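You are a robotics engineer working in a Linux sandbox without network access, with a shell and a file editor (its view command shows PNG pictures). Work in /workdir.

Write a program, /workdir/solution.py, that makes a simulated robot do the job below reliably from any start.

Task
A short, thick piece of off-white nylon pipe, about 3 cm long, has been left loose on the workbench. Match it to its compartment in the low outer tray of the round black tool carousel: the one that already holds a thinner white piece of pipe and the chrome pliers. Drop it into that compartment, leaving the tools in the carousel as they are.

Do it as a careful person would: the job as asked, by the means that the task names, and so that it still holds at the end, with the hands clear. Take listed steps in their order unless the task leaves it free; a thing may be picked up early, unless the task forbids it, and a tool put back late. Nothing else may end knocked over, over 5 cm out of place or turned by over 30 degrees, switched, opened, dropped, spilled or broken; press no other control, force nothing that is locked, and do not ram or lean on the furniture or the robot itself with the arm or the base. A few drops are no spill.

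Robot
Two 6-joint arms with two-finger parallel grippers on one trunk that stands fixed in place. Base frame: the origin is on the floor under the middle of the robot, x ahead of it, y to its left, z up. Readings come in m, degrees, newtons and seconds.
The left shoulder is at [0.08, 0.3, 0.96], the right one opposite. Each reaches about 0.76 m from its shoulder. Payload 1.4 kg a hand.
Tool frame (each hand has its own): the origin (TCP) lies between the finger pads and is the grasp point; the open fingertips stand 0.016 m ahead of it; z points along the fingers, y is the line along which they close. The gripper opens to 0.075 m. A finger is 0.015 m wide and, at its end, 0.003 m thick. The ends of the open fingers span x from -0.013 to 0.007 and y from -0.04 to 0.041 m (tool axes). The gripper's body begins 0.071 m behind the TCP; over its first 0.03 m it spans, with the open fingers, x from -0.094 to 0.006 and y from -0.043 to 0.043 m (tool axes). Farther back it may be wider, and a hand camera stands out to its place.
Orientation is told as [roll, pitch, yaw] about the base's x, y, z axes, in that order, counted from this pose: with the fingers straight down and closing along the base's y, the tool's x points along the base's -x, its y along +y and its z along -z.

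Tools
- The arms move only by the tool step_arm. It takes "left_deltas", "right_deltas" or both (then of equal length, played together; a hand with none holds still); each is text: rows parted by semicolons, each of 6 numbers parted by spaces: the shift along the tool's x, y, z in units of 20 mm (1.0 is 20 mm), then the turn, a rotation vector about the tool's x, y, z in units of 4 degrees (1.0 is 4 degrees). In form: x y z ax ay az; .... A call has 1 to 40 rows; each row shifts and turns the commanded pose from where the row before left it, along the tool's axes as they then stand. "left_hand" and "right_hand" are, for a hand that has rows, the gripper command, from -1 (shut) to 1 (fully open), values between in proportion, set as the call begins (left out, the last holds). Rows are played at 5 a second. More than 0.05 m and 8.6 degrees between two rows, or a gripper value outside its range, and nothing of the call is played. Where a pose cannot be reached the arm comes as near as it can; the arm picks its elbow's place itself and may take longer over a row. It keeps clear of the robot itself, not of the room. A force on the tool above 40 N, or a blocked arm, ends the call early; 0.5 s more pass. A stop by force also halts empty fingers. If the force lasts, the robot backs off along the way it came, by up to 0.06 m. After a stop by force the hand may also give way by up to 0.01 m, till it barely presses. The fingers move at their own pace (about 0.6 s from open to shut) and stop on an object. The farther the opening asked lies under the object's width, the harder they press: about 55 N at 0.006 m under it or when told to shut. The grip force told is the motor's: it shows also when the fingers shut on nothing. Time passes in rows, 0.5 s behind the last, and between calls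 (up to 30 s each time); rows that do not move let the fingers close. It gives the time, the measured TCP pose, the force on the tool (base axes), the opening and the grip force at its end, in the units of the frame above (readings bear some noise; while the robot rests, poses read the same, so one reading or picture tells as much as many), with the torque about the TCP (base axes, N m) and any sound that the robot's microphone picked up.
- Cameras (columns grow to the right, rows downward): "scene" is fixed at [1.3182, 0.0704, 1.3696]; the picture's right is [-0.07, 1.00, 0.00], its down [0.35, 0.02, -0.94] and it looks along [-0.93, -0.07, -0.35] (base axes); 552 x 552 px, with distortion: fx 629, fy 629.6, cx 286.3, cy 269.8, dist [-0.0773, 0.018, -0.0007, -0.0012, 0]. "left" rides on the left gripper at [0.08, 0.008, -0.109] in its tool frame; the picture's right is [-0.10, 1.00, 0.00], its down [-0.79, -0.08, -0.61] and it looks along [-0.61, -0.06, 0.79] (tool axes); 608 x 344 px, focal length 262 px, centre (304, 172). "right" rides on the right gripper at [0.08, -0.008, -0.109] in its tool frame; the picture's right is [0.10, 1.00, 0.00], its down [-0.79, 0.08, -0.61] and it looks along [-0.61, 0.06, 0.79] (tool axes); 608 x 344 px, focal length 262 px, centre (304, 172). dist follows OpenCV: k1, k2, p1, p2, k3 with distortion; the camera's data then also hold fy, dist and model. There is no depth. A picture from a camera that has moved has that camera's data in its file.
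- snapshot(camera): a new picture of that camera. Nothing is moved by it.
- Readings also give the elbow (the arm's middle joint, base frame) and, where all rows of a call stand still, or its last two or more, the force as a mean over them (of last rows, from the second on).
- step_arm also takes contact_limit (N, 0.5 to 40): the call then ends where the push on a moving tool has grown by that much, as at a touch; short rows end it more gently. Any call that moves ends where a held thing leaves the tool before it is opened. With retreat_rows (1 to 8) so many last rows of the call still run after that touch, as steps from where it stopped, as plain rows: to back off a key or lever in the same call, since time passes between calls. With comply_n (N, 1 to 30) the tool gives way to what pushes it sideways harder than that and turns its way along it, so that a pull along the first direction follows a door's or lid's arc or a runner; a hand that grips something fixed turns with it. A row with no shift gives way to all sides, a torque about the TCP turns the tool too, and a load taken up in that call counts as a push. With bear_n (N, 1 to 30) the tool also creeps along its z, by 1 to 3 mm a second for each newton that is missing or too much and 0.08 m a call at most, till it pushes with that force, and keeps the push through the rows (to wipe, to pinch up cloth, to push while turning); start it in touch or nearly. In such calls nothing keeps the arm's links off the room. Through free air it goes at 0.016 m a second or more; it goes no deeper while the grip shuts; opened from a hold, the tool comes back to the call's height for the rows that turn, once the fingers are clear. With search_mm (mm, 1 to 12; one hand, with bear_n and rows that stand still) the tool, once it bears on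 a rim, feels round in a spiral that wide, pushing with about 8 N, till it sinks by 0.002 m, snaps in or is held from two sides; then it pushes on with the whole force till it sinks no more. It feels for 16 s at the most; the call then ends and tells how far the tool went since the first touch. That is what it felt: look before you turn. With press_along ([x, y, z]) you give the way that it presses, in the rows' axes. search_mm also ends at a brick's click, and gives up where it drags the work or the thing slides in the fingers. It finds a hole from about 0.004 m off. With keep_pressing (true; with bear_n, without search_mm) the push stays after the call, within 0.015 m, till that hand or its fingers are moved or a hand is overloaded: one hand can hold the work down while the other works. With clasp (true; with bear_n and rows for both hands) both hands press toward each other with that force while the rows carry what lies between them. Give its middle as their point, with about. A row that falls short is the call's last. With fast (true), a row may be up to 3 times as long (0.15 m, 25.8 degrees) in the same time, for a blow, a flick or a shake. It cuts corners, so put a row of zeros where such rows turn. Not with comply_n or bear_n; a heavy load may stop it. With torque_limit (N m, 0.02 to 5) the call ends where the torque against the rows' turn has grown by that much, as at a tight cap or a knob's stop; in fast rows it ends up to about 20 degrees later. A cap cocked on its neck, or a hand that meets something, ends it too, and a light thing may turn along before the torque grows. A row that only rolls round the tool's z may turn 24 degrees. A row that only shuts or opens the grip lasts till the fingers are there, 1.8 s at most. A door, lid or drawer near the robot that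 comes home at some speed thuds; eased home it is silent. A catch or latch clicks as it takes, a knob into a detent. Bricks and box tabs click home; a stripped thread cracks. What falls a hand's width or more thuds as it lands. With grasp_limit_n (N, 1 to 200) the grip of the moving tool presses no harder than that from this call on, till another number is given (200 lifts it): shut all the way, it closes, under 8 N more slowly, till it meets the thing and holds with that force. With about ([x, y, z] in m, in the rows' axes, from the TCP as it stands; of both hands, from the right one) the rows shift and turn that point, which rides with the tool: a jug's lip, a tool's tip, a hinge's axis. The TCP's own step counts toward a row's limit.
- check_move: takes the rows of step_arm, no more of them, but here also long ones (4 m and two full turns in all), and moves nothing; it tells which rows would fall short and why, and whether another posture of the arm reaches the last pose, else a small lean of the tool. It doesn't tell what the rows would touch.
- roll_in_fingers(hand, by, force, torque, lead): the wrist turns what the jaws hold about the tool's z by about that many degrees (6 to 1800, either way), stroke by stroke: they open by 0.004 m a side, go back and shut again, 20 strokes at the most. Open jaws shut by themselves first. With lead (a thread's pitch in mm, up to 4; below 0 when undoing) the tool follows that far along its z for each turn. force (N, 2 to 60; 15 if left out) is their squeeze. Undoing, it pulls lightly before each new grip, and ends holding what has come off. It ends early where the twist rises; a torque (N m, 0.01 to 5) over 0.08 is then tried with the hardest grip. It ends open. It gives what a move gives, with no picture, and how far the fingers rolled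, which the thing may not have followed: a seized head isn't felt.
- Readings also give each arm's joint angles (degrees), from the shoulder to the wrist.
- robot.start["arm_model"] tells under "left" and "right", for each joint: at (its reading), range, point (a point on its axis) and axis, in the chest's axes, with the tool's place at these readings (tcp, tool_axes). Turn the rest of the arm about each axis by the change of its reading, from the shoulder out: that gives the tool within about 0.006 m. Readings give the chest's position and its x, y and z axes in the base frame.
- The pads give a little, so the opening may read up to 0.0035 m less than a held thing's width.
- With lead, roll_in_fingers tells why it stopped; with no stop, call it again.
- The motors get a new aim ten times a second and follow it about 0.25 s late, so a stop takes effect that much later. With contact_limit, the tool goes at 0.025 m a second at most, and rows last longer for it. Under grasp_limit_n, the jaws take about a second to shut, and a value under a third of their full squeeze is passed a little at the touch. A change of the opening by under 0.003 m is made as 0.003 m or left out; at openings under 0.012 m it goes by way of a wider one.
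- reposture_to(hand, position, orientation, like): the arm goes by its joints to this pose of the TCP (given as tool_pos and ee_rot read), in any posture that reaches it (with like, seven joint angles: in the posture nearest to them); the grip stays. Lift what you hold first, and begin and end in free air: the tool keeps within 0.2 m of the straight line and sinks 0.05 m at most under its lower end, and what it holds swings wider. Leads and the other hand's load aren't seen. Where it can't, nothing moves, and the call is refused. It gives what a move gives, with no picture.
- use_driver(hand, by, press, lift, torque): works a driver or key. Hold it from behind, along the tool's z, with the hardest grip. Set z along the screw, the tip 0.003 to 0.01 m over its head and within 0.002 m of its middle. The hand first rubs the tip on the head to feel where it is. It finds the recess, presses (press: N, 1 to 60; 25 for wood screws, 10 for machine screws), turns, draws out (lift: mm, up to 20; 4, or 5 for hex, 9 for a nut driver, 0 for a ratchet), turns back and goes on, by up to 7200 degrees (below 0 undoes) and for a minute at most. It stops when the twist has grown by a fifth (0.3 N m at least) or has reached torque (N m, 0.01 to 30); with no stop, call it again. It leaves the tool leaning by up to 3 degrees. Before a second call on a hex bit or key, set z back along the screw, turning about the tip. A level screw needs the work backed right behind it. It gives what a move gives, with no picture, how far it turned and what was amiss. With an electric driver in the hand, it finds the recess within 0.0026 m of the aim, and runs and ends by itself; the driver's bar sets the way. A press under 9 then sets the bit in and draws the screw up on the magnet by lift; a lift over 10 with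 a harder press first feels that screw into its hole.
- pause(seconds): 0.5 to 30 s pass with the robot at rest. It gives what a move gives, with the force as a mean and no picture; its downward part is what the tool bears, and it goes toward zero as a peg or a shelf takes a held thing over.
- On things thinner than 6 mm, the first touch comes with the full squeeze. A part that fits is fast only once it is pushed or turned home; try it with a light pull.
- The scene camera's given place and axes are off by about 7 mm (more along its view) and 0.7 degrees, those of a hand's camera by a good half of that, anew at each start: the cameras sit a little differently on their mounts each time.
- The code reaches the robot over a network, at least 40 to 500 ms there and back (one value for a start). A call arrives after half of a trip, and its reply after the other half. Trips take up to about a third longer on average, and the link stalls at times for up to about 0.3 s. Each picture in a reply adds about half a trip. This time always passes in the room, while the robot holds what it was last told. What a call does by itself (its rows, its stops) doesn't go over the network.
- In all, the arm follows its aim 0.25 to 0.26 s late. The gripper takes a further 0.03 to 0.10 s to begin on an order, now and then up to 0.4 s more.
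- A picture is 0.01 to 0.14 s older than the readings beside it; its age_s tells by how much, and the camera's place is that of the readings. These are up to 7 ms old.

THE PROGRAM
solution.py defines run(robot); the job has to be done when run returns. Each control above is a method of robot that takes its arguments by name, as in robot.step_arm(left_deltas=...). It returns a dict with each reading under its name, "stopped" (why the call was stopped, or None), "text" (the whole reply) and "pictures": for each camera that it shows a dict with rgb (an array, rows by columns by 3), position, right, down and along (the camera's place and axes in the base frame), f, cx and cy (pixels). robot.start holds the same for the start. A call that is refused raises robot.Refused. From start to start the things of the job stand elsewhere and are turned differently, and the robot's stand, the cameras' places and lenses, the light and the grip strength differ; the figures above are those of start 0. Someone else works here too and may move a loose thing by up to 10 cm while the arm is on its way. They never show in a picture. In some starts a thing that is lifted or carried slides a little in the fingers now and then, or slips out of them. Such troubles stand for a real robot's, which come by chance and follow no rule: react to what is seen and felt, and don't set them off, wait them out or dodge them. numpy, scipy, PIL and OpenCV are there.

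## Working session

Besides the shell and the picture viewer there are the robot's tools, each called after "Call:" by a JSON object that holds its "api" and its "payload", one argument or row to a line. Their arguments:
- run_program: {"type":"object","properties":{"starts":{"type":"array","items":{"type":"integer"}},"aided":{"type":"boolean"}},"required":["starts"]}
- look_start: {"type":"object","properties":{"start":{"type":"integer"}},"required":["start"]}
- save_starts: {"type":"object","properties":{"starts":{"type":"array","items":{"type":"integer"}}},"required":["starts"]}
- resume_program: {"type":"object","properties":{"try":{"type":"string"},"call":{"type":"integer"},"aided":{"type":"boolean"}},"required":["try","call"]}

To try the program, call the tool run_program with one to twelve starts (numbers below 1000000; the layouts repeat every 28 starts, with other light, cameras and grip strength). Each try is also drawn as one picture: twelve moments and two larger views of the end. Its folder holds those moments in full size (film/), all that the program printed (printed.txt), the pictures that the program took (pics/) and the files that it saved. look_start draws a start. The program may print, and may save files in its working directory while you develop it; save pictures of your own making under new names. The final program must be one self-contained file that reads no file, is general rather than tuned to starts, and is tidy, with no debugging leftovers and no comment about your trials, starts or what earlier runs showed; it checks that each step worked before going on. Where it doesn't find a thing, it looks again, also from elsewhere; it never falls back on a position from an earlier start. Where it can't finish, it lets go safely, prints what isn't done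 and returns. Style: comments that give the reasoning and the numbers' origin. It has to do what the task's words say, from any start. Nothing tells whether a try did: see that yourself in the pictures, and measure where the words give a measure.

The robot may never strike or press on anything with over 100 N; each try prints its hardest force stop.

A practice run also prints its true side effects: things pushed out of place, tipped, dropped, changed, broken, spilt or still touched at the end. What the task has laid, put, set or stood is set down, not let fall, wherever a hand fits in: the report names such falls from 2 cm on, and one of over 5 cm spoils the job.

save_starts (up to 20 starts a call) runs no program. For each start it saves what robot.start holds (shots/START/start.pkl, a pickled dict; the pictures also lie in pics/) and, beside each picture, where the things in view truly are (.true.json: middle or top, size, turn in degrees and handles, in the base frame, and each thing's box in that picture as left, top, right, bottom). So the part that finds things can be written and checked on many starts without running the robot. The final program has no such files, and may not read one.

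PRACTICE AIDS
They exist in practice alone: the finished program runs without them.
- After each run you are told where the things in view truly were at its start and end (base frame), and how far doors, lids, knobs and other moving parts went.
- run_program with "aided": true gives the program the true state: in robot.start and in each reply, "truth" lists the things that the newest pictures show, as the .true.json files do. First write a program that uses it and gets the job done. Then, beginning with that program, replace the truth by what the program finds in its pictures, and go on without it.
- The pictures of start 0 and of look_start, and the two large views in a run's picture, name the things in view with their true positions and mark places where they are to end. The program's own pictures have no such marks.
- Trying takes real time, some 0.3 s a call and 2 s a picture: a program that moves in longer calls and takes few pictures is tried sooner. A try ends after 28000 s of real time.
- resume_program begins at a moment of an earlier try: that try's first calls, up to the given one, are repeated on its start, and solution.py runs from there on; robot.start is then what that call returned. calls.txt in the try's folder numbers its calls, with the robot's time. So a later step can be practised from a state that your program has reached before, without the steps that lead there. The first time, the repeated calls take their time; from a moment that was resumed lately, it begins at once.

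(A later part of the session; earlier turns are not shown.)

```bash
cd /workdir && cat src/a_head.py src/d_arm.py
```

```text
"""Put the loose thick nylon pipe into its compartment of the tool carousel.

The arms' readings are off by millimetres and degrees, so every picture is first
registered to the earlier ones by the grain of the bench. That yields where the hand
truly is. The pipe, the tray and the compartment are found in the registered pictures.
One hand takes the pipe by its upper half and lowers it into the compartment, leaning
back so far that it stays clear of the tools. If that hand can't get at the pipe, the
other one first stands it where both reach.

Lengths are in metres and angles in degrees unless a name says otherwise.
"""
from collections import namedtuple
from itertools import product

import cv2
import numpy as np
from scipy.spatial.transform import Rotation

# Measures of the bench and the things on it.
BENCH_Z = 0.85          # nominal; a difference goes into the hands' estimated error
PIPE_RADIUS, PIPE_LENGTH = 0.008, 0.027
THIN_RADIUS = 0.0045    # the thin pipe's top is level with the tray's rim
RIM_RADIUS, RIM_Z = 0.1215, BENCH_Z + 0.0388
HUB_RADIUS = 0.080      # inner wall of the tray
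FLOOR_Z = BENCH_Z + 0.013
SECTOR = 60             # the tray has six compartments
# Upright cylinders (radius, top) that hold the tray with its contents and the tools.
CAROUSEL_HULL = ((0.124, BENCH_Z + 0.09), (0.114, BENCH_Z + 0.22))

# Measures of the hand, in tool axes.
FULL_OPENING = 0.075
TIP = np.array([0.007, 0.0, 0.016])   # the fingertips' edge on the camera's side
TIP_THICKNESS = 0.003
# A finger's sections from tip to root: z, x of its sloping edge, thickness.
FINGER = ((0.016, -0.005, TIP_THICKNESS), (-0.035, -0.050, 0.019), (-0.052, -0.093, 0.024),
          (-0.068, -0.093, 0.026))
# The least by which each joint trails its command while it turns (read from the joints).
JOINT_LAG = np.radians([0.15, 0.55, 0.5, 0.45, 0.3, 0.3])
# How far a joint may lie off its reading; the hand's 2 to 6 degrees arise in the wrist.
JOINT_OFFSET = np.radians([0.4, 0.4, 0.4, 2.5, 2.5, 3.0])
# Within about 5 mm of its full stretch an arm swings, and its force reading runs wild.
STRETCH_MARGIN = 0.005

# How the pipe is handled.
PLACE_LEAN = 54         # leaning back so far, the hand's body stays 15 mm off the tools
GRASP_LEAN = 50         # nearly the same, but the hand's camera stays 2 cm off the bench
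GRASP_OPENING = 0.05
GRIP_DEPTH = 0.013      # the pipe's free half reaches nearly down to the tray's floor
HOVER = (0.065, 0.03)   # above and behind its grasp the hand has the pipe in full view
LAST_LOOK = 0.03        # so far above its grasp the fingertips clear the pipe by 17 mm
CARRY_HEIGHT = 0.015
DROP_RADIUS = (HUB_RADIUS + RIM_RADIUS) / 2 - 0.001
TOUCH_LIMIT = 20        # N; the joints' friction alone reads up to 15
EARLY_LANDING = 0.012   # a pipe that has slid in the fingers touches down so much sooner
LIKENESS = 0.7          # the pipe fits its model by 0.75 or more, other things seldom by 0.7
ATTEMPTS = 10

# The part of the bench's plane that the arms can reach, as a raster.
MAP_CORNER, MAP_CELL, MAP_SHAPE = np.array([0.2, -0.55]), 0.0015, (480, 734)

UP = np.array([0.0, 0.0, 1.0])
Pose = namedtuple("Pose", "pos rot")            # rot holds the tool's axes as columns
Stance = namedtuple("Stance", "camera read slopes")   # what a view's pose error depends on
Pipe = namedtuple("Pipe", "centre axis score")
Compartment = namedtuple("Compartment", "first thin pliers")   # bearings from the tray's middle


class Failure(Exception):
    """The job can't be finished; the text says why."""


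class Setback(Failure):
    """A step did not work, but may if it is tried again."""


# ---------------------------------------------------------------- geometry

def unit(v):
    return v / (np.linalg.norm(v, axis=-1, keepdims=True) + 1e-12)


def level(heading):
    """Level unit vector(s) for heading(s) counted from x toward y."""
    rad = np.radians(heading)
    return np.stack([np.cos(rad), np.sin(rad), np.zeros_like(rad)], -1)


def heading_of(v):
    return np.degrees(np.arctan2(v[1], v[0]))


def wrap(angle):
    return (angle + 180) % 360 - 180


def at_height(point, z):
    return np.array([point[0], point[1], z])


def level_distance(a, b):
    return np.linalg.norm((a - b)[..., :2], axis=-1)


def turn(rotvec):
    return Rotation.from_rotvec(rotvec).as_matrix()


def rotvec_of(rot):
    return Rotation.from_matrix(rot).as_rotvec()


def axes_matrix(axes):
    """The proper rotation nearest to three rounded axes."""
    return Rotation.from_matrix(np.array(axes).T).as_matrix()


def tool_rotation(roll_pitch_yaw):
    fingers_down = np.diag([-1.0, 1.0, -1.0])
    return Rotation.from_euler("xyz", roll_pitch_yaw, degrees=True).as_matrix() @ fingers_down


def tip_pose(tip, lean, heading):
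    """Fingertips at `tip`, pointing `lean` off straight down toward `heading`."""
    rot = tool_rotation([0, -lean, heading])
    return Pose(tip - rot @ TIP, rot)


def tip_of(pose):
    return pose.pos + pose.rot @ TIP


def shifted(pose, shift):
    return Pose(pose.pos + shift, pose.rot)


def backed_off(pose, up, back):
    """The pose raised, and drawn back against the way that the fingers point."""
    return shifted(pose, up * UP - back * unit(np.cross(pose.rot[:, 1], UP)))


def blend(a, b, share):
    return Pose(a.pos + share * (b.pos - a.pos), a.rot @ turn(share * rotvec_of(a.rot.T @ b.rot)))


def sweep(stops, step):
    """Poses `step` apart along straight legs; a turn counts by the wrist's arc, 0.23 m back."""
    poses = []
    for a, b in zip(stops, stops[1:]):
        way = max(np.linalg.norm(b.pos - a.pos), 0.23 * np.linalg.norm(rotvec_of(a.rot.T @ b.rot)))
        count = int(way / step) + 1
        poses += [blend(a, b, (k + 1) / count) for k in range(count)]
    return poses


def spread(degrees, metres):
    """Covariance of a pose error with these standard deviations."""
    return np.diag(3 * [np.radians(degrees) ** 2] + 3 * [metres ** 2])


def level_grid(middle, reach, step):
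    """Points on a level square raster round `middle`."""
    ticks = np.arange(-round(reach / step), round(reach / step) + 1) * step
    x, y = np.meshgrid(ticks, ticks)
    return middle + np.column_stack([x.ravel(), y.ravel(), np.zeros(x.size)])


def half_height(axis):
    """How far a pipe with this axis reaches below its centre."""
    return abs(axis[2]) * PIPE_LENGTH / 2 + np.hypot(*axis[:2]) * PIPE_RADIUS


def finger_corners(width, side):
    return np.array([[x, side * (width / 2 + y), z] for z, edge, thickness in FINGER
                     for x in (TIP[0] + 0.001, edge) for y in (0, thickness)])


def body_corners(width):
    """The rails behind the fingers; their sliders stand out when open and when shut."""
    half = max(0.052, width / 2 + FINGER[-1][2])
    return np.array(list(product((-0.094, 0.008), (-half, half), (-0.058, -0.09))))


def hand_points(width):
    """Points on the hull of the fingers, the body and the wrist behind it."""
    wrist = np.array(list(product((-0.094, 0.008), (-0.045, 0, 0.045), (-0.058, -0.16, -0.26))))
    return np.vstack([finger_corners(width, -1), finger_corners(width, 1), body_corners(width),
                      wrist])


# ---------------------------------------------------------------- arms

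class Arm:
    """An arm's kinematics, to tell beforehand which poses it reaches."""

    def __init__(self, name, start):
        model = start["arm_model"][name]
        chest = Pose(np.array(start["chest position"]), axes_matrix(start["chest axes"]))
        joints = [k for k, axis in enumerate(model["axis"]) if any(axis)]
        self.rest = np.radians(model["at"])[joints]
        self.limits = np.radians(model["range"])[joints].T
        self.points = chest.pos + np.array(model["point"])[joints] @ chest.rot.T
        self.axes = unit(np.array(model["axis"])[joints]) @ chest.rot.T
        self.tool = Pose(chest.pos + chest.rot @ model["tcp"],
                         chest.rot @ axes_matrix(model["tool_axes"]))

    def forward(self, angles):
        """The tool's pose, and a point on each joint's axis with its direction."""
        rot, shift, points, axes = np.eye(3), np.zeros(3), [], []
        for angle, point, axis in zip(angles - self.rest, self.points, self.axes):
            points.append(rot @ point + shift)
            axes.append(rot @ axis)
            rot = rot @ cv2.Rodrigues(axis * angle)[0]
            shift = points[-1] - rot @ point
        return Pose(rot @ self.tool.pos + shift, rot @ self.tool.rot), np.array(points), axes

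    def solve(self, pose, spare=0):
        """The joint angles that come nearest to the pose, by damped least squares, keeping
        `spare` degrees off the joints' limits."""
        weights = np.repeat([1.0, 0.2], 3)   # a radian counts as much as the hand is long
        angles = self.rest
        for _ in range(30):
            tool, points, axes = self.forward(angles)
            miss = np.r_[pose.pos - tool.pos, cv2.Rodrigues(pose.rot @ tool.rot.T)[0][:, 0]]
            if np.linalg.norm(miss * weights) < 1e-5:
                break
            slope = np.hstack([np.cross(axes, tool.pos - points), axes]) * weights
            step = np.linalg.solve(slope @ slope.T + 1e-5 * np.eye(6), slope @ (miss * weights))
            angles = np.clip(angles + step * min(1, 0.4 / np.abs(step).max()),
                             self.limits[0] + np.radians(spare), self.limits[1] - np.radians(spare))
        return angles

    def error_slopes(self, pose):
        """The tool's turn (in its own axes) and shift by an offset in each joint. The shift
        counts from the rest pose, where the read place is good to a few millimetres."""
        tool, points, axes = self.forward(self.solve(pose))
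        at_rest = np.cross(self.axes, self.tool.pos - self.points)
        return np.hstack([axes @ tool.rot, np.cross(axes, tool.pos - points) - at_rest]).T

    def reaches(self, pose, spare):
        """Whether the pose leaves `spare` degrees to each joint's limit, and as many
        millimetres to the farthest stretch at which the arm is steady."""
        tool, points, _ = self.forward(self.solve(pose, spare))
        upper, fore, span = np.linalg.norm(points[[2, 3, 3]] - points[[1, 2, 1]], axis=1)
        return (span < upper + fore - STRETCH_MARGIN - 0.001 * spare
                and np.allclose(tool.pos, pose.pos, atol=3e-4)
                and np.allclose(tool.rot, pose.rot, atol=2e-3))


class Hand:
    """Moves one hand and takes its pictures. Poses given to it are true ones."""

    def __init__(self, name, robot, bench):
        self.name, self.robot, self.bench = name, robot, bench
        self.side = 1 if name == "left" else -1
        self.arm = bench.arms[name]
        self.note(robot.start)
        self.command = self.read
        self.mount = Mount(robot.start["pictures"][name], self.read)
        self.held = None     # the pipe in tool axes, while it is in the fingers
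        self.parked = True   # out of the other arm's way

    def note(self, reply):
        self.read = Pose(np.array(reply[f"{self.name}_tool_pos"], float),
                         tool_rotation(reply[f"{self.name}_ee_rot"]))
        self.width = reply[f"{self.name}_width"]

    @property
    def pose(self):
        error = self.bench.error_at(self.name, self.read)
        return Pose(self.read.pos + error[3:], self.read.rot @ turn(error[:3]))

    def as_read(self, pose):
        """What the motors will tell when the hand truly is at `pose`."""
        read = pose
        for _ in range(2):
            error = self.bench.error_at(self.name, read)
            read = Pose(pose.pos - error[3:], pose.rot @ turn(-error[:3]))
        return read

    def reaches(self, pose, spare=5):
        return self.arm.reaches(self.as_read(pose), spare)

    def raised(self, pose, up, back):
        """The pose backed off. Rising stretches the arm, so at long reach it draws back more."""
        straight = backed_off(pose, up, back)
        return straight if self.reaches(straight, 3) else backed_off(pose, up, up / 2)

    def easiest_heading(self, point):
        return heading_of(point - self.arm.points[0])

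    def own_pose(self, x, y, height, lean, inward):
        """A pose that is mirrored between the two hands."""
        return tip_pose(np.array([x, self.side * y, BENCH_Z + height]), lean, -self.side * inward)

    def look(self):
        picture = self.robot.snapshot(camera=self.name)["pictures"][self.name]
        return self.bench.add(View(self.name, picture, self.mount, self.width))

    def play(self, commands, opening=None, **limits):
        """Steps the commanded pose through `commands` and lets the arm come to rest."""
        if opening is not None:
            limits[f"{self.name}_hand"] = 2 * opening / FULL_OPENING - 1
        commands = [self.command, *commands]
        commands += 2 * commands[-1:]
        rows = [np.r_[a.rot.T @ (b.pos - a.pos) / 0.02, np.degrees(rotvec_of(a.rot.T @ b.rot)) / 4]
                for a, b in zip(commands, commands[1:])]
        for first in range(0, len(rows), 40):
            text = "; ".join(" ".join(f"{v:.5f}" for v in row) for row in rows[first:first + 40])
            reply = self.robot.step_arm(**{f"{self.name}_deltas": text}, **limits)
            self.note(reply)
            self.command = commands[min(first + 40, len(rows))]
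            stop = reply["stopped"] or "out of reach" in reply["text"] and "out of reach"
            if stop:
                self.command = self.read   # the robot goes on from where it has stopped
            if self.held and self.width < PIPE_RADIUS:
                self.held = None
                raise Setback("the pipe slipped out of the fingers")
            if stop:
                raise Setback(f"the {self.name} arm was stopped: {stop}")

    def move(self, *stops, opening=None, gently=False):
        """Straight from stop to stop, at 0.1 m/s or, gently, at a quarter of that. Friction
        makes each joint trail against the way it turns, which is up to 1 cm at the fingers,
        so the command leads it by that."""
        path = sweep([self.read, *map(self.as_read, stops)], 0.005 if gently else 0.02)
        angles = np.array([self.arm.solve(pose) for pose in (self.read, *path)])
        ways = np.clip(np.diff(angles, axis=0) / np.radians(0.1), -1, 1)
        self.play([self.arm.forward(led)[0] for led in angles[1:] + ways * JOINT_LAG], opening,
                  **({"contact_limit": TOUCH_LIMIT} if gently else {}))

    def creep(self, pose, within=0.002, at_worst=0.007):
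        """A gentle move, after which the command is nudged on till the hand is there. Not
        so along the arm's reach: a stretched arm answers that by bobbing up and down."""
        self.move(pose, gently=True)
        goal, reach = tip_of(self.as_read(pose)), level(self.easiest_heading(pose.pos))
        for _ in range(4):
            miss = goal - tip_of(self.read)
            miss -= (miss @ reach) * reach
            if not within < np.linalg.norm(miss) < 0.015:   # more is no longer sag or friction
                break
            self.play(2 * [shifted(self.command, 0.7 * miss)], contact_limit=TOUCH_LIMIT)
        if np.linalg.norm(goal - tip_of(self.read)) > at_worst:
            raise Setback(f"the {self.name} hand does not get to its place")

    def set_opening(self, opening):
        self.play(4 * [self.command], opening)
```

```bash
cd /workdir && cp solution.py w/clean_v2.py && ls runs/028_start2800 runs/028_start2800/pics runs/028_start2800/film && cat w/build.sh && cat > solution.py <<'EOF'
def run(robot):
    print(robot.start["left_tool_pos"], robot.start["right_tool_pos"], robot.start["left_width"], robot.start["right_width"])
    print(robot.start["left_ee_rot"], robot.start["right_ee_rot"])
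    for c in ("left","right"):
        r = robot.snapshot(camera=c)
    for t in r.get("truth", []) if isinstance(r.get("truth"), list) else []:
        print(t)
EOF
```

```text
runs/028_start2800:
calls.txt
film
film.png
pics
printed.txt
solution.py

runs/028_start2800/film:
00_0s.png
01_11s.png
02_13s.png
03_38s.png
04_50s.png
05_58s.png
06_77s.png
07_82s.png
08_98s.png
09_112s.png
10_120s.png
11_130s.png

runs/028_start2800/pics:
000_left.json
000_left.png
000_right.json
000_right.png
000_scene.json
000_scene.png
002_left.json
002_left.png
005_right.json
005_right.png
009_left.json
009_left.png
010_right.json
010_right.png
011_scene.json
011_scene.png
015_right.json
015_right.png
017_right.json
017_right.png
022_left.json
022_left.png
024_left.json
024_left.png
037_left.json
037_left.png
042_right.json
042_right.png
044_right.json
044_right.png
052_right.json
052_right.png
066_right.json
066_right.png
cd /workdir; cat src/*.py > solution.py; if [ "$1" = dev ]; then cat w/wrap.py >> solution.py; fi; if [ -n "$2" ]; then cat w/fault.py >> solution.py; echo "FAULT='$2'" >> solution.py; fi; python -m py_compile solution.py && wc -l solution.py
```

Call:
{"api": "resume_program", "payload": {
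  "try": "028_start2800",
  "call": 46
}}

```text
start 2800: the program ran to its end; ended at 116 s after 2 calls; force stops 0; side effects: nylon spacer is still touched; carousel is still touched; picture: runs/029_start2800/film.png
truly, at the start (base frame, m): thick nylon spacer middle [0.608, 0.103, 0.863], turned 41.0 degrees; carousel front pocket top [0.668, -0.107, 0.863], turned -145.0 degrees; thin nylon spacer middle [0.643, -0.084, 0.875], turned -90.0 degrees; chrome flat-nose pliers middle [0.663, -0.056, 0.939], turned -87.0 degrees; tray power lead middle [0.762, 0.305, 0.921], turned to 0.0 degrees (shut 0.0, open -25.0); steel probe middle [0.685, -0.074, 0.947], turned 117.0 degrees; flat-nose pliers handle middle [0.671, -0.056, 0.937], turned to -0.0 degrees (shut 0.0, open 28.0); flat precision screwdriver middle [0.747, -0.126, 0.96], turned 115.0 degrees; notched glue spreader middle [0.717, 0.066, 0.899], turned -163.0 degrees; round file middle [0.702, -0.055, 0.993], turned 115.0 degrees; wedge gauge middle [0.669, -0.003, 0.882], turned -65.0 degrees; rudder servo wheel middle [0.808, 0.343, 0.954], turned to 0.0 degrees (shut 0.0, open 45.0); steel parts dish middle [0.75, -0.53, 0.871], turned -90.0 degrees; tool carousel middle [0.75, -0.05, 0.894], turned to 0.0 degrees (shut 0.0, open 360.0); flux brush middle [0.728, 0.034, 0.969], turned 115.0 degrees; small steel hex key middle [0.809, 0.167, 0.866], turned -54.0 degrees
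truly, at the end (base frame, m): thick nylon spacer middle [0.675, -0.117, 0.88], turned 37.0 degrees; carousel front pocket top [0.668, -0.107, 0.863], turned -145.0 degrees; steel probe middle [0.686, -0.074, 0.947], turned 117.0 degrees; flat-nose pliers handle middle [0.671, -0.056, 0.937], turned to -0.0 degrees (shut 0.0, open 28.0); chrome flat-nose pliers middle [0.663, -0.056, 0.939], turned -87.0 degrees; flat precision screwdriver middle [0.747, -0.126, 0.96], turned 115.0 degrees; tool carousel middle [0.75, -0.05, 0.894], turned to -0.1 degrees (shut 0.0, open 360.0); round file middle [0.702, -0.055, 0.993], turned 115.0 degrees; wedge gauge middle [0.669, -0.003, 0.882], turned -65.0 degrees; cross precision screwdriver middle [0.805, -0.103, 0.96], turned 117.0 degrees; detail brush middle [0.732, -0.003, 0.997], turned 113.0 degrees; wooden dowel middle [0.735, 0.025, 0.962], turned 113.0 degrees; flat precision screwdriver middle [0.827, -0.042, 0.96], turned 115.0 degrees; flux brush middle [0.728, 0.034, 0.969], turned 115.0 degrees; nylon bolt middle [0.794, 0.004, 0.936], turned 111.0 degrees; steel scriber middle [0.762, 0.033, 0.961], turned 114.0 degrees
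truly, parts that move: tray power lead turns from 0 (shut) to -25 (open) degrees: 0 at the start, 0 to 0 on the way, 0 at the end; flat-nose pliers handle turns from 0 (shut) to 28 (open) degrees: -0 at the start, -0 to -0 on the way, -0 at the end; rudder servo wheel turns from 0 (shut) to 45 (open) degrees: 0 at the start, 0 to 0 on the way, 0 at the end; tool carousel turns from 0 (shut) to 360 (open) degrees: 0 at the start, -0.1 to 0 on the way, -0.1 at the end; plane servo wheel turns from 0 (shut) to 45 (open) degrees: -0 at the start, -0 to -0 on the way, -0 at the end
[0.335, 0.377, 1.0232] [0.6653, -0.12, 0.8983] 0.0747 0.0147
[-3.6, -16.6, 2.7] [4.0, -55.4, 36.4]
```

View /workdir/runs/029_start2800/film.png

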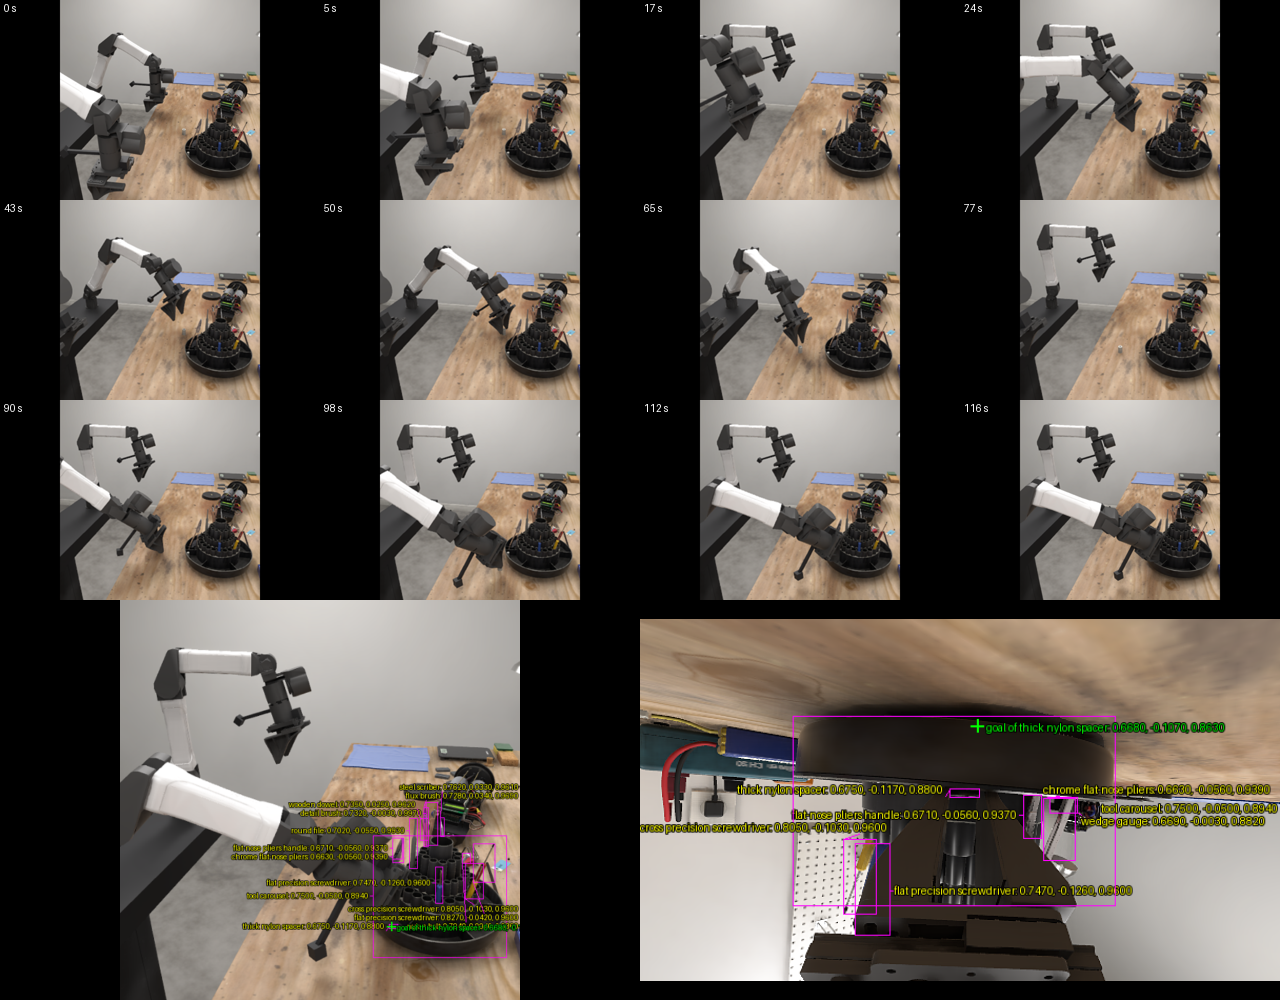

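```bash
cd /workdir && ls runs/029_start2800/pics runs/029_start2800/film
```

```text
runs/029_start2800/film:
00_0s.png
01_5s.png
02_17s.png
03_24s.png
04_43s.png
05_50s.png
06_65s.png
07_77s.png
08_90s.png
09_98s.png
10_112s.png
11_116s.png

runs/029_start2800/pics:
063_left.json
063_left.png
064_right.json
064_right.png
```

```bash
cd /workdir && python -c "
import cv2
im=cv2.imread('runs/029_start2800/pics/064_right.png')
im=cv2.rotate(im,cv2.ROTATE_180)
import numpy as np
im=(255*(im/255.)**0.5).astype('uint8')
cv2.imwrite('w/z.png',cv2.resize(im[60:260,130:480],None,fx=3.5,fy=3.5,interpolation=cv2.INTER_CUBIC))
"; cat runs/029_start2800/pics/064_right.json
```

```text
{"position": [0.566, -0.2111, 0.8934], "right": [-0.6796, 0.7324, -0.0423], "down": [-0.0706, -0.008, 0.9975], "along": [0.7303, 0.6809, 0.0571], "f": 261.6, "cx": 304.0, "cy": 172.0, "age_s": 0.015}
```

View /workdir/w/z.png

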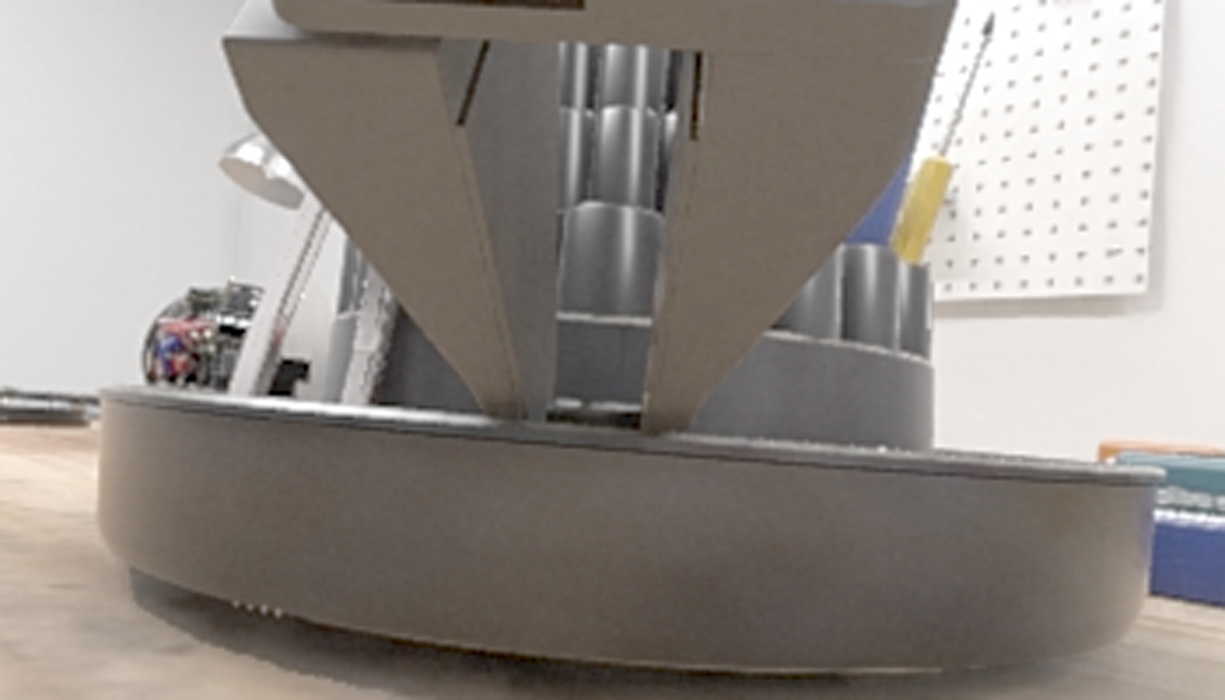

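Call:
{"api": "save_starts", "payload": {
  "starts": [2800,210]
}}

```text
shots/2800: start.pkl, pics/000_scene.true.json, pics/000_right.true.json, pics/000_left.true.json
shots/210: start.pkl, pics/000_scene.true.json, pics/000_right.true.json, pics/000_left.true.json
```

```bash
cd /workdir && cat w/dev.py && cat src/b_view.py
```

```text
import glob,pickle,json,sys,time
src=''.join(open(f).read() for f in sorted(glob.glob('/workdir/src/*.py')))
open('/workdir/w/_all.py','w').write(src)
exec(compile(src,'/workdir/w/_all.py','exec'))
np.set_printoptions(precision=3,suppress=True,linewidth=200)
def mounts(S):
    return {h:Mount(S['pictures'][h],Pose(np.array(S[h+'_tool_pos']),tool_rotation(S[h+'_ee_rot']))) for h in ('left','right')}
def truth(i):
    T={}
    for c in ['scene','left','right']:
        for t in json.load(open(f'/workdir/shots/{i%28}/pics/000_{c}.true.json'))['things']: T.setdefault(t['name'],t)
    if 'tool carousel' in T: c=np.array(T['tool carousel']['centre'])
    else: c=np.array(T['carousel front pocket']['top'])+[.082,.057,0]
    p=np.array(T['thick nylon spacer']['centre']);p[2]=.8635
    return p,at_height(c.round(2),RIM_Z)
def old_map(s,sel=None):
    L=pickle.load(open(f'/workdir/runs/005_start{s}/log.pkl','rb'));M=mounts(L[0]);B=BenchMap()
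    for i,r in enumerate(L):
        if sel and i not in sel: continue
        for h,p in r['pictures'].items():
            if h=='scene' and i: continue
            v=B.add(View(h,p,M.get(h),r.get(h+'_width')));v.i=i;v.first=v.error.copy()
    return B,M
def views(run,where=''):
    L=pickle.load(open(f'/workdir/runs/{run}/log.pkl','rb'));M=mounts(L[0][2]);W={};out=[]
    import copy
    for n,(name,k,r,w) in enumerate(L):
        for h in M:
            if h+'_width' in r: W[h]=r[h+'_width']
        if where not in w: continue
        for h,(e,mp) in r.get('errs',{}).items():
            m=None
            if h in M: m=copy.copy(M[h]);m.pos=mp;m.refine=lambda v:None
            v=View(h,r['pictures'][h],m,W.get(h));v.place(e);v.n=n;v.where=w;v.run=run
            t=[t for t in (r.get('truth') or []) if t.get('name')=='thick nylon spacer'];v.truth=t[0] if t else None
            out.append(v)
    return out
def rim_of(run):
    l=[l for l in open(f'/workdir/runs/{run}/log.txt') if 'fit_rim [' in l][1]
    return np.array(eval(l.split('fit_rim')[1]))/1000
def px(v,p):
    u=(p-v.pos)@v.rot@v.lens.T;return u[...,:2]/u[...,2:]
def crop(v,p,w,h,z,pts=(),tag=''):
    c=px(v,p).round();im=cv2.resize(cv2.getRectSubPix(v.rgb,(w,h),tuple(map(float,c))),None,fx=z,fy=z,interpolation=cv2.INTER_CUBIC)[:,:,::-1].copy()
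    for q in pts: cv2.circle(im,tuple(((px(v,q)-c+[w/2,h/2])*z).astype(int).tolist()),1,(0,0,255),-1)
    im=im[::-1,::-1].copy();cv2.putText(im,tag,(2,12),0,.45,(0,255,0));return im
def sheet(T,n):
    T=T+[T[0]*0]*(-len(T)%n);cv2.imwrite('/workdir/w/z.png',np.vstack([np.hstack(T[i:i+n]) for i in range(0,len(T),n)]))
def rings(p):
    a=unit(np.cross(p.axis,[.3,.5,.8]));b=np.cross(p.axis,a)
    return [p.centre+s*p.axis*.0135+.008*(a*np.cos(t)+b*np.sin(t)) for s in(1,-1) for t in np.arange(0,6.28,.52)]
def replay(run,upto=999,verbose=True):
    L=pickle.load(open(f'/workdir/runs/{run}/log.pkl','rb'));S=L[0][2];M=mounts(S);W={}
    B=BenchMap({h:Arm(h,S) for h in M})
    f=lambda e:np.r_[np.degrees(e[:3]),e[3:]*1000].round(1)
    for n,(name,k,r,w) in enumerate(L[:upto]):
        for h in M:
            if h+'_width' in r: W[h]=r[h+'_width']
        for h in r.get('errs',{}):
            v=View(h,r['pictures'][h],M.get(h),W.get(h));v.n=n;v.where=w
            v.pred=B.error_at(h,v.read) if B.views else np.zeros(6)
            B.add(v);v.nl=[len(p[0]) for (a,b),p in B.links.items() if a==len(B.views)-1];v.first=v.error.copy()
            if verbose: print(n,h,w[-20:],f(v.error),'innov',f(v.error-v.pred),v.nl)
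    return B
def pics_of(run):
    out=[]
    for f in sorted(glob.glob(f'/workdir/runs/{run}/pics/*.png'),key=lambda f:(f.split('/')[-1][:3],'scene' not in f,f)):
        p=json.load(open(f[:-4]+'.json'));p={k:(np.array(v) if isinstance(v,list) else v) for k,v in p.items()};p['rgb']=cv2.imread(f)[:,:,::-1]
        out.append((f.split('/')[-1][:-4],p))
    return out
def replay_pics(run,widths={},verbose=True):
    S=pickle.load(open(f'/workdir/shots/{run.split("start")[1]}/start.pkl','rb'));M=mounts(S);B=BenchMap({h:Arm(h,S) for h in M})
    f=lambda e:np.r_[np.degrees(e[:3]),e[3:]*1000].round(1)
    for name,p in pics_of(run):
        h=name[4:];v=View(h,p,M.get(h),widths.get(int(name[:3]),.075));v.name=name
        v.pred=B.error_at(h,v.read) if B.views else np.zeros(6)
        B.add(v);v.nl=[len(p[0]) for (a,b),p in B.links.items() if a==len(B.views)-1]
        if verbose: print(name,f(v.error),'innov',f(v.error-v.pred),v.nl)
        yield B,v
# ---------------------------------------------------------------- pictures

class Mount:
    """Where a hand's camera sits in its tool frame."""

    def __init__(self, picture, pose):
        self.rot = pose.rot.T @ axes_matrix([picture[k] for k in ("right", "down", "along")])
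        self.given_pos = self.pos = pose.rot.T @ (picture["position"] - pose.pos)
        self.sightings = []

    def refine(self, view):
        """The given place is some 4 mm off. The two open fingertips, whose distance is
        known, tell the true one; the median drops pictures with dark things behind them."""
        if view.width < FULL_OPENING - 0.002:
            return
        normal, aim, lines = np.zeros((3, 3)), np.zeros(3), []
        for side in (-1, 1):
            tip = TIP + [0, side * (view.width + TIP_THICKNESS) / 2, 0]
            guess = view.lens @ self.rot.T @ (tip - self.given_pos)
            pixel = self.find_tip(view.rgb[..., 0], guess[:2] / guess[2])
            if pixel is None:
                return
            ray = unit(self.rot @ np.linalg.solve(view.lens, [*pixel, 1.0]))
            across = np.eye(3) - np.outer(ray, ray)
            normal, aim = normal + across, aim + across @ tip
            lines.append((across, tip))
        pos = np.linalg.solve(normal, aim)
        miss = max(np.linalg.norm(across @ (pos - tip)) for across, tip in lines)
        if miss < 0.001 and np.linalg.norm(pos - self.given_pos) < 0.025:
            self.sightings.append(pos)
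            self.pos = np.median(self.sightings, axis=0)

    @staticmethod
    def find_tip(red, guess, half=36, zoom=4):
        """The top of the dark wedge that enters the window round `guess` from below."""
        left, top = np.round(guess).astype(int) - half
        window = cv2.resize(red[top:top + 2 * half, left:left + 2 * half], None,
                            fx=zoom, fy=zoom, interpolation=cv2.INTER_CUBIC)
        dark = cv2.threshold(window, 0, 1, cv2.THRESH_BINARY_INV | cv2.THRESH_OTSU)[1]
        labels = cv2.connectedComponents(dark)[1]
        if not labels[-1].any():
            return None
        rows, cols = np.nonzero(labels == 1 + np.bincount(labels[-1])[1:].argmax())
        end = cols[rows <= rows.min() + 1.5 * zoom]
        neck = cols[rows <= rows.min() + 12 * zoom]
        # A bare fingertip is 5 px wide at its end and about 16 px wide 12 px farther down.
        if rows.min() == 0 or np.ptp(end) > 9 * zoom or not 11 < np.ptp(neck) / zoom < 22:
            return None
        return np.array([left, top]) + np.array([end.mean() + 0.5, rows.min()]) / zoom - 0.5


class View:
    """A picture with its camera's pose. `read` is the tool's pose as the motors tell it
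    (for the scene camera its own given pose); `place` corrects that."""

    def __init__(self, camera, picture, mount=None, width=None):
        self.camera, self.mount, self.width = camera, mount, width
        self.focal = picture["f"]
        self.lens = np.array([[self.focal, 0, picture["cx"] - 0.5],
                              [0, picture.get("fy", self.focal), picture["cy"] - 0.5], [0, 0, 1]])
        self.rgb = np.ascontiguousarray(picture["rgb"], np.uint8)
        if picture.get("dist") is not None:
            self.rgb = cv2.undistort(self.rgb, self.lens, np.array(picture["dist"], float))
        rot = axes_matrix([picture[k] for k in ("right", "down", "along")])
        self.read = Pose(np.array(picture["position"], float), rot)
        unhidden = np.ones(self.rgb.shape[:2], np.uint8)
        if mount:
            rot = rot @ mount.rot.T
            self.read = Pose(self.read.pos - rot @ mount.given_pos, rot)
            mount.refine(self)
            self.blank_own_hand(unhidden)
        self.place(np.zeros(6))

        # Logarithms make contrasts independent of exposure and colour cast. Wood is
        # warm (red over blue); nylon, steel and the black plastic are neutral.
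        smooth = cv2.GaussianBlur(self.rgb.astype(np.float32), (0, 0), 0.6) + 8
        red, green, blue = np.log(smooth).transpose(2, 0, 1)
        self.light, self.warmth = np.log(smooth.mean(2)), red - blue
        self.unhidden = unhidden.astype(np.float32)
        self.wood, self.dark, self.nylon = self.classify(green - (red + blue) / 2) * self.unhidden

    def blank_own_hand(self, mask):
        for part in (finger_corners(self.width, -1), finger_corners(self.width, 1),
                     body_corners(self.width)):
            seen = (part - self.mount.pos) @ self.mount.rot @ self.lens.T
            outline = cv2.convexHull(np.round(seen[:, :2] / seen[:, 2:]).astype(np.int32))
            cv2.fillConvexPoly(mask, outline, 0)

    def classify(self, greenness):
        """Masks of bare wood, of black things and of what has the colour of nylon. All are
        judged against this picture's wood, the warmer half of what shows of the bench."""
        layers = (self.light, self.warmth, greenness)
        points = level_grid(np.array([0.65, 0.0, BENCH_Z]), 0.35, 0.005)
        light, warmth, _ = colours = np.array([self.sample(layer, points) for layer in layers])
        lit = np.isfinite(light)
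        if lit.sum() < 50:
            return np.zeros((3, 1, 1), bool)
        lit &= light > np.percentile(light[lit], 80) - 0.6
        wood = np.median(colours[:, lit & (warmth >= np.median(warmth[lit]))], 1)
        dimmer = wood[0] - self.light
        cooler, tint = (wood[k] - cv2.GaussianBlur(layers[k], (0, 0), 1.0) for k in (1, 2))
        # The grain varies by 0.2 in warmth. Nylon is 0.1 to 0.45 cooler than wood, and its
        # shaded side up to 0.6 dimmer. Neither is tinted green or purple.
        return np.array([(dimmer < 0.6) & (abs(cooler) < 0.24) & (abs(tint) < 0.07),
                         dimmer > 0.6,
                         (dimmer < 0.8) & (abs(cooler - 0.27) < 0.23) & (abs(tint) < 0.045)])

    def place(self, error):
        """`error`: a turn in the tool's axes (radians), then a shift in the base frame."""
        self.error = error
        self.tool = Pose(self.read.pos + error[3:], self.read.rot @ turn(error[:3]))
        self.pos, self.rot = self.tool
        if self.mount:
            self.pos, self.rot = self.pos + self.rot @ self.mount.pos, self.rot @ self.mount.rot

    def sample(self, image, points):
        """The image's values where `points` show; NaN out of view and behind the hand."""
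        seen = ((points - self.pos).reshape(-1, 3) @ (self.rot @ self.lens.T)).astype(np.float32)
        pixels = np.where(seen[:, 2:] > 0.01, seen[:, :2] / np.maximum(seen[:, 2:], 0.01), -9)
        count = len(pixels)
        # remap wants a two-dimensional table with sides under 32768.
        table = np.pad(pixels.clip(-9, 9999), ((0, -count % 1024), (0, 0))).reshape(-1, 1024, 2)
        values, shown = (cv2.remap(layer, table, None, cv2.INTER_LINEAR).ravel()[:count]
                         for layer in (image, self.unhidden))
        return np.where(shown > 0.99, values, np.nan).reshape(points.shape[:-1])

    def cast(self, pixels, z):
        """Where the pixels' rays meet the level plane at height z."""
        rays = np.column_stack([pixels, np.ones(len(pixels))]) @ np.linalg.inv(self.lens).T
        rays = rays @ self.rot.T
        return self.pos + rays * (z - self.pos[2]) / np.minimum(rays[:, 2:], -1e-3)


class Plan:
    """The wood's grain in a view, redrawn as if seen from straight above."""

    def __init__(self, view):
        self.view, self.error = view, view.error
        corner = at_height(MAP_CORNER, BENCH_Z) - view.pos
        to_ray = np.column_stack([[0, MAP_CELL, 0], [MAP_CELL, 0, 0], corner])
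        self.to_pixel = view.lens @ view.rot.T @ to_ray
        wood = cv2.morphologyEx(view.wood, cv2.MORPH_CLOSE, np.ones((7, 7)))   # keeps the knots
        wood, light = (cv2.warpPerspective(image, self.to_pixel, MAP_SHAPE[::-1],
                                           flags=cv2.WARP_INVERSE_MAP | cv2.INTER_LINEAR)
                       for image in (cv2.erode(wood, np.ones((5, 5))), view.light))
        rows, cols = np.ogrid[:MAP_SHAPE[0], :MAP_SHAPE[1]]
        ahead = self.to_pixel[2, 0] * cols + self.to_pixel[2, 1] * rows + self.to_pixel[2, 2] > 0
        range2 = (corner[0] + rows * MAP_CELL) ** 2 + (corner[1] + cols * MAP_CELL) ** 2
        pixel_length = (range2 + corner[2] ** 2) / (abs(corner[2]) * view.focal)
        self.valid = (wood > 0.99) & ahead & (pixel_length < 0.005)   # coarser shows no grain
        weight = self.valid.astype(np.float32)
        fine, broad = (cv2.GaussianBlur(light * weight, (0, 0), sigma)
                       / (cv2.GaussianBlur(weight, (0, 0), sigma) + 1e-6) for sigma in (0.8, 4))
        self.grain = (fine - broad) * weight   # the band-pass removes the arms' soft shadows

    def match(self, other, reach, half=13):
        """Pixels of the same spots of grain in this view and the other, or None."""
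        search = int(reach / MAP_CELL)
        edge = half + search
        both = cv2.erode((self.valid & other.valid).astype(np.uint8),
                         np.ones((2 * half - 4,) * 2), borderValue=0)
        spots = cv2.goodFeaturesToTrack(self.grain, 40, 0.02, half, mask=both, blockSize=11)
        if spots is None:
            return None
        mine, theirs = np.pad(self.grain, half), np.pad(other.grain, edge)
        pairs = []
        for x, y in spots[:, 0].astype(int):
            fit = cv2.matchTemplate(theirs[y:y + 2 * edge + 1, x:x + 2 * edge + 1],
                                    mine[y:y + 2 * half + 1, x:x + 2 * half + 1],
                                    cv2.TM_CCOEFF_NORMED)
            _, best, _, (u, v) = cv2.minMaxLoc(fit)
            if best > 0.7 and 0 < u < 2 * search and 0 < v < 2 * search:
                du, dv = ((a - b) / (2 * (a + b - 2 * best) - 1e-9)   # a parabola's top
                          for a, b in (fit[v, [u - 1, u + 1]], fit[[v - 1, v + 1], u]))
                pairs.append([x, y, x + u + du - search, y + v + dv - search])
        if len(pairs) < 6:
            return None
        here, there = (np.ascontiguousarray(part) for part in np.hsplit(np.array(pairs), 2))
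        agreed = cv2.estimateAffine2D(here, there, ransacReprojThreshold=1 + search / 15)[1]
        if agreed is None or agreed.sum() < max(6, len(pairs) / 2):
            return None
        agreed = agreed[:, 0] > 0
        return (cv2.perspectiveTransform(here[None, agreed], self.to_pixel)[0],
                cv2.perspectiveTransform(there[None, agreed], other.to_pixel)[0])


class BenchMap:
    """Finds the pose error of every view such that all agree on the bench's grain."""

    def __init__(self, arms):
        self.arms, self.views, self.stances, self.plans, self.links = arms, [], [], [], {}
        self.information = None   # inverse of the prior covariance of all views' errors

    def stance(self, camera, read):
        arm = self.arms.get(camera)
        return Stance(camera, read, arm and arm.error_slopes(read) * JOINT_OFFSET)

    @staticmethod
    def covariance(a, b):
        """Prior covariance of the errors at two stances. A hand's error comes from offsets
        in its joints, from its camera's seat, and from a rest that drifts with its posture."""
        if a.camera != b.camera:
            return np.zeros((6, 6))
        if a.camera == "scene":
            return spread(0.5, 0.006)
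        apart = (np.sum((a.read.pos - b.read.pos) ** 2) / 0.3 ** 2
                 + np.sum((a.read.rot - b.read.rot) ** 2) / 2)
        return a.slopes @ b.slopes.T + spread(0.5, 0.004) + spread(0.5, 0.003) * np.exp(-apart / 2)

    def error_at(self, hand, read):
        """The error to expect at a pose, from those of the views (a Gaussian process)."""
        here = self.stance(hand, read)
        ties = np.hstack([self.covariance(here, stance) for stance in self.stances])
        return ties @ (self.information @ np.concatenate([v.error for v in self.views]))

    def add(self, view):
        self.views.append(view)
        self.stances.append(self.stance(view.camera, view.read))
        self.information = np.linalg.inv(np.block(
            [[self.covariance(a, b) + (a is b) * spread(0.07, 0.0005) for b in self.stances]
             for a in self.stances]))
        self.adjust()
        self.plans.append(Plan(view))
        # Till a camera has been tied in a few times its plan may lie 6 cm off.
        ties = sum(self.views[a].camera == view.camera for a, _ in self.links)
        for reach in (0.06, 0.03, 0.008) if ties < 4 else (0.02, 0.006):
            expected = view.error
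            for lift in (0, -0.007, 0.007):   # at a slant, grain matches only at the right height
                view.place(expected + np.r_[0, 0, 0, lift * UP])
                if self.link_newest(reach):
                    break
            self.adjust()
        return view

    def link_newest(self, reach):
        """Matches the newest view with the five that overlap it most; tells if any fitted."""
        new = len(self.views) - 1
        self.links = {pair: pixels for pair, pixels in self.links.items() if new not in pair}
        overlap = [(self.plan(new).valid & plan.valid).sum() for plan in self.plans[:new]]
        for old in np.argsort(overlap)[::-1][:5]:
            pixels = self.plan(new).match(self.plan(old), reach)
            if pixels:
                self.links[new, old] = pixels
        return any(new in pair for pair in self.links)

    def bare_share(self, points):
        """The share of the points that lie over what some view has shown as bare wood."""
        cells = np.round((points[:, :2] - MAP_CORNER) / MAP_CELL).astype(int)
        rows, cols = np.clip(cells, 0, np.array(MAP_SHAPE) - 1).T
        return np.any([plan.valid[rows, cols] for plan in self.plans], 0).mean()

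    def plan(self, index):
        """The view's plan, redrawn if its pose has changed by over 1 mm or 0.2 degrees."""
        change = np.abs(self.views[index].error - self.plans[index].error)
        if change[:3].max() > np.radians(0.2) or change[3:].max() > 0.001:
            self.plans[index] = Plan(self.views[index])
        return self.plans[index]

    def adjust(self):
        """Gauss-Newton on the gaps between matched spots, with Cauchy weights."""
        for tolerance in (100, 20, 5, 2, 2):   # in standard deviations
            errors = np.concatenate([v.error for v in self.views])
            normal, pull = self.information.copy(), -self.information @ errors
            for (a, b), pixels in self.links.items():
                gap, slope = self.gaps(self.views[a], self.views[b], *pixels)
                weight = 1 / (1 + np.sum(gap ** 2, 1) / tolerance ** 2)
                slots = np.r_[6 * a:6 * a + 6, 6 * b:6 * b + 6]
                normal[np.ix_(slots, slots)] += np.einsum("n,nri,nrj->ij", weight, slope, slope)
                pull[slots] -= np.einsum("n,nri,nr->i", weight, slope, gap)
            errors += np.linalg.solve(normal, pull)
            for view, error in zip(self.views, errors.reshape(-1, 6)):
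                view.place(error)

    @staticmethod
    def gaps(view_a, view_b, pixels_a, pixels_b):
        """The gaps in units of their noise, and their slopes by both views' errors."""
        spots_a, spots_b = view_a.cast(pixels_a, BENCH_Z), view_b.cast(pixels_b, BENCH_Z)
        spots = (spots_a + spots_b) / 2
        noise, slopes = np.eye(2) * 0.00015 ** 2, []
        for view, sign in ((view_a, 1), (view_b, -1)):
            rays = spots - view.pos
            onto_bench = (np.eye(3) - (rays / rays[:, 2:])[:, :, None] * UP)[:, :2]
            swing = np.cross(view.tool.rot.T, (spots - view.tool.pos)[:, None]).transpose(0, 2, 1)
            slopes += [sign * onto_bench @ swing, sign * onto_bench]
            blur = np.sum(rays ** 2, 1) * (0.2 / view.focal) ** 2   # a match is good to 0.2 px
            noise = noise + blur[:, None, None] * onto_bench @ onto_bench.transpose(0, 2, 1)
        whiten = np.linalg.inv(np.linalg.cholesky(noise))
        gap = (whiten @ (spots_a - spots_b)[:, :2, None])[..., 0]
        return gap, whiten @ np.concatenate(slopes, 2)
```

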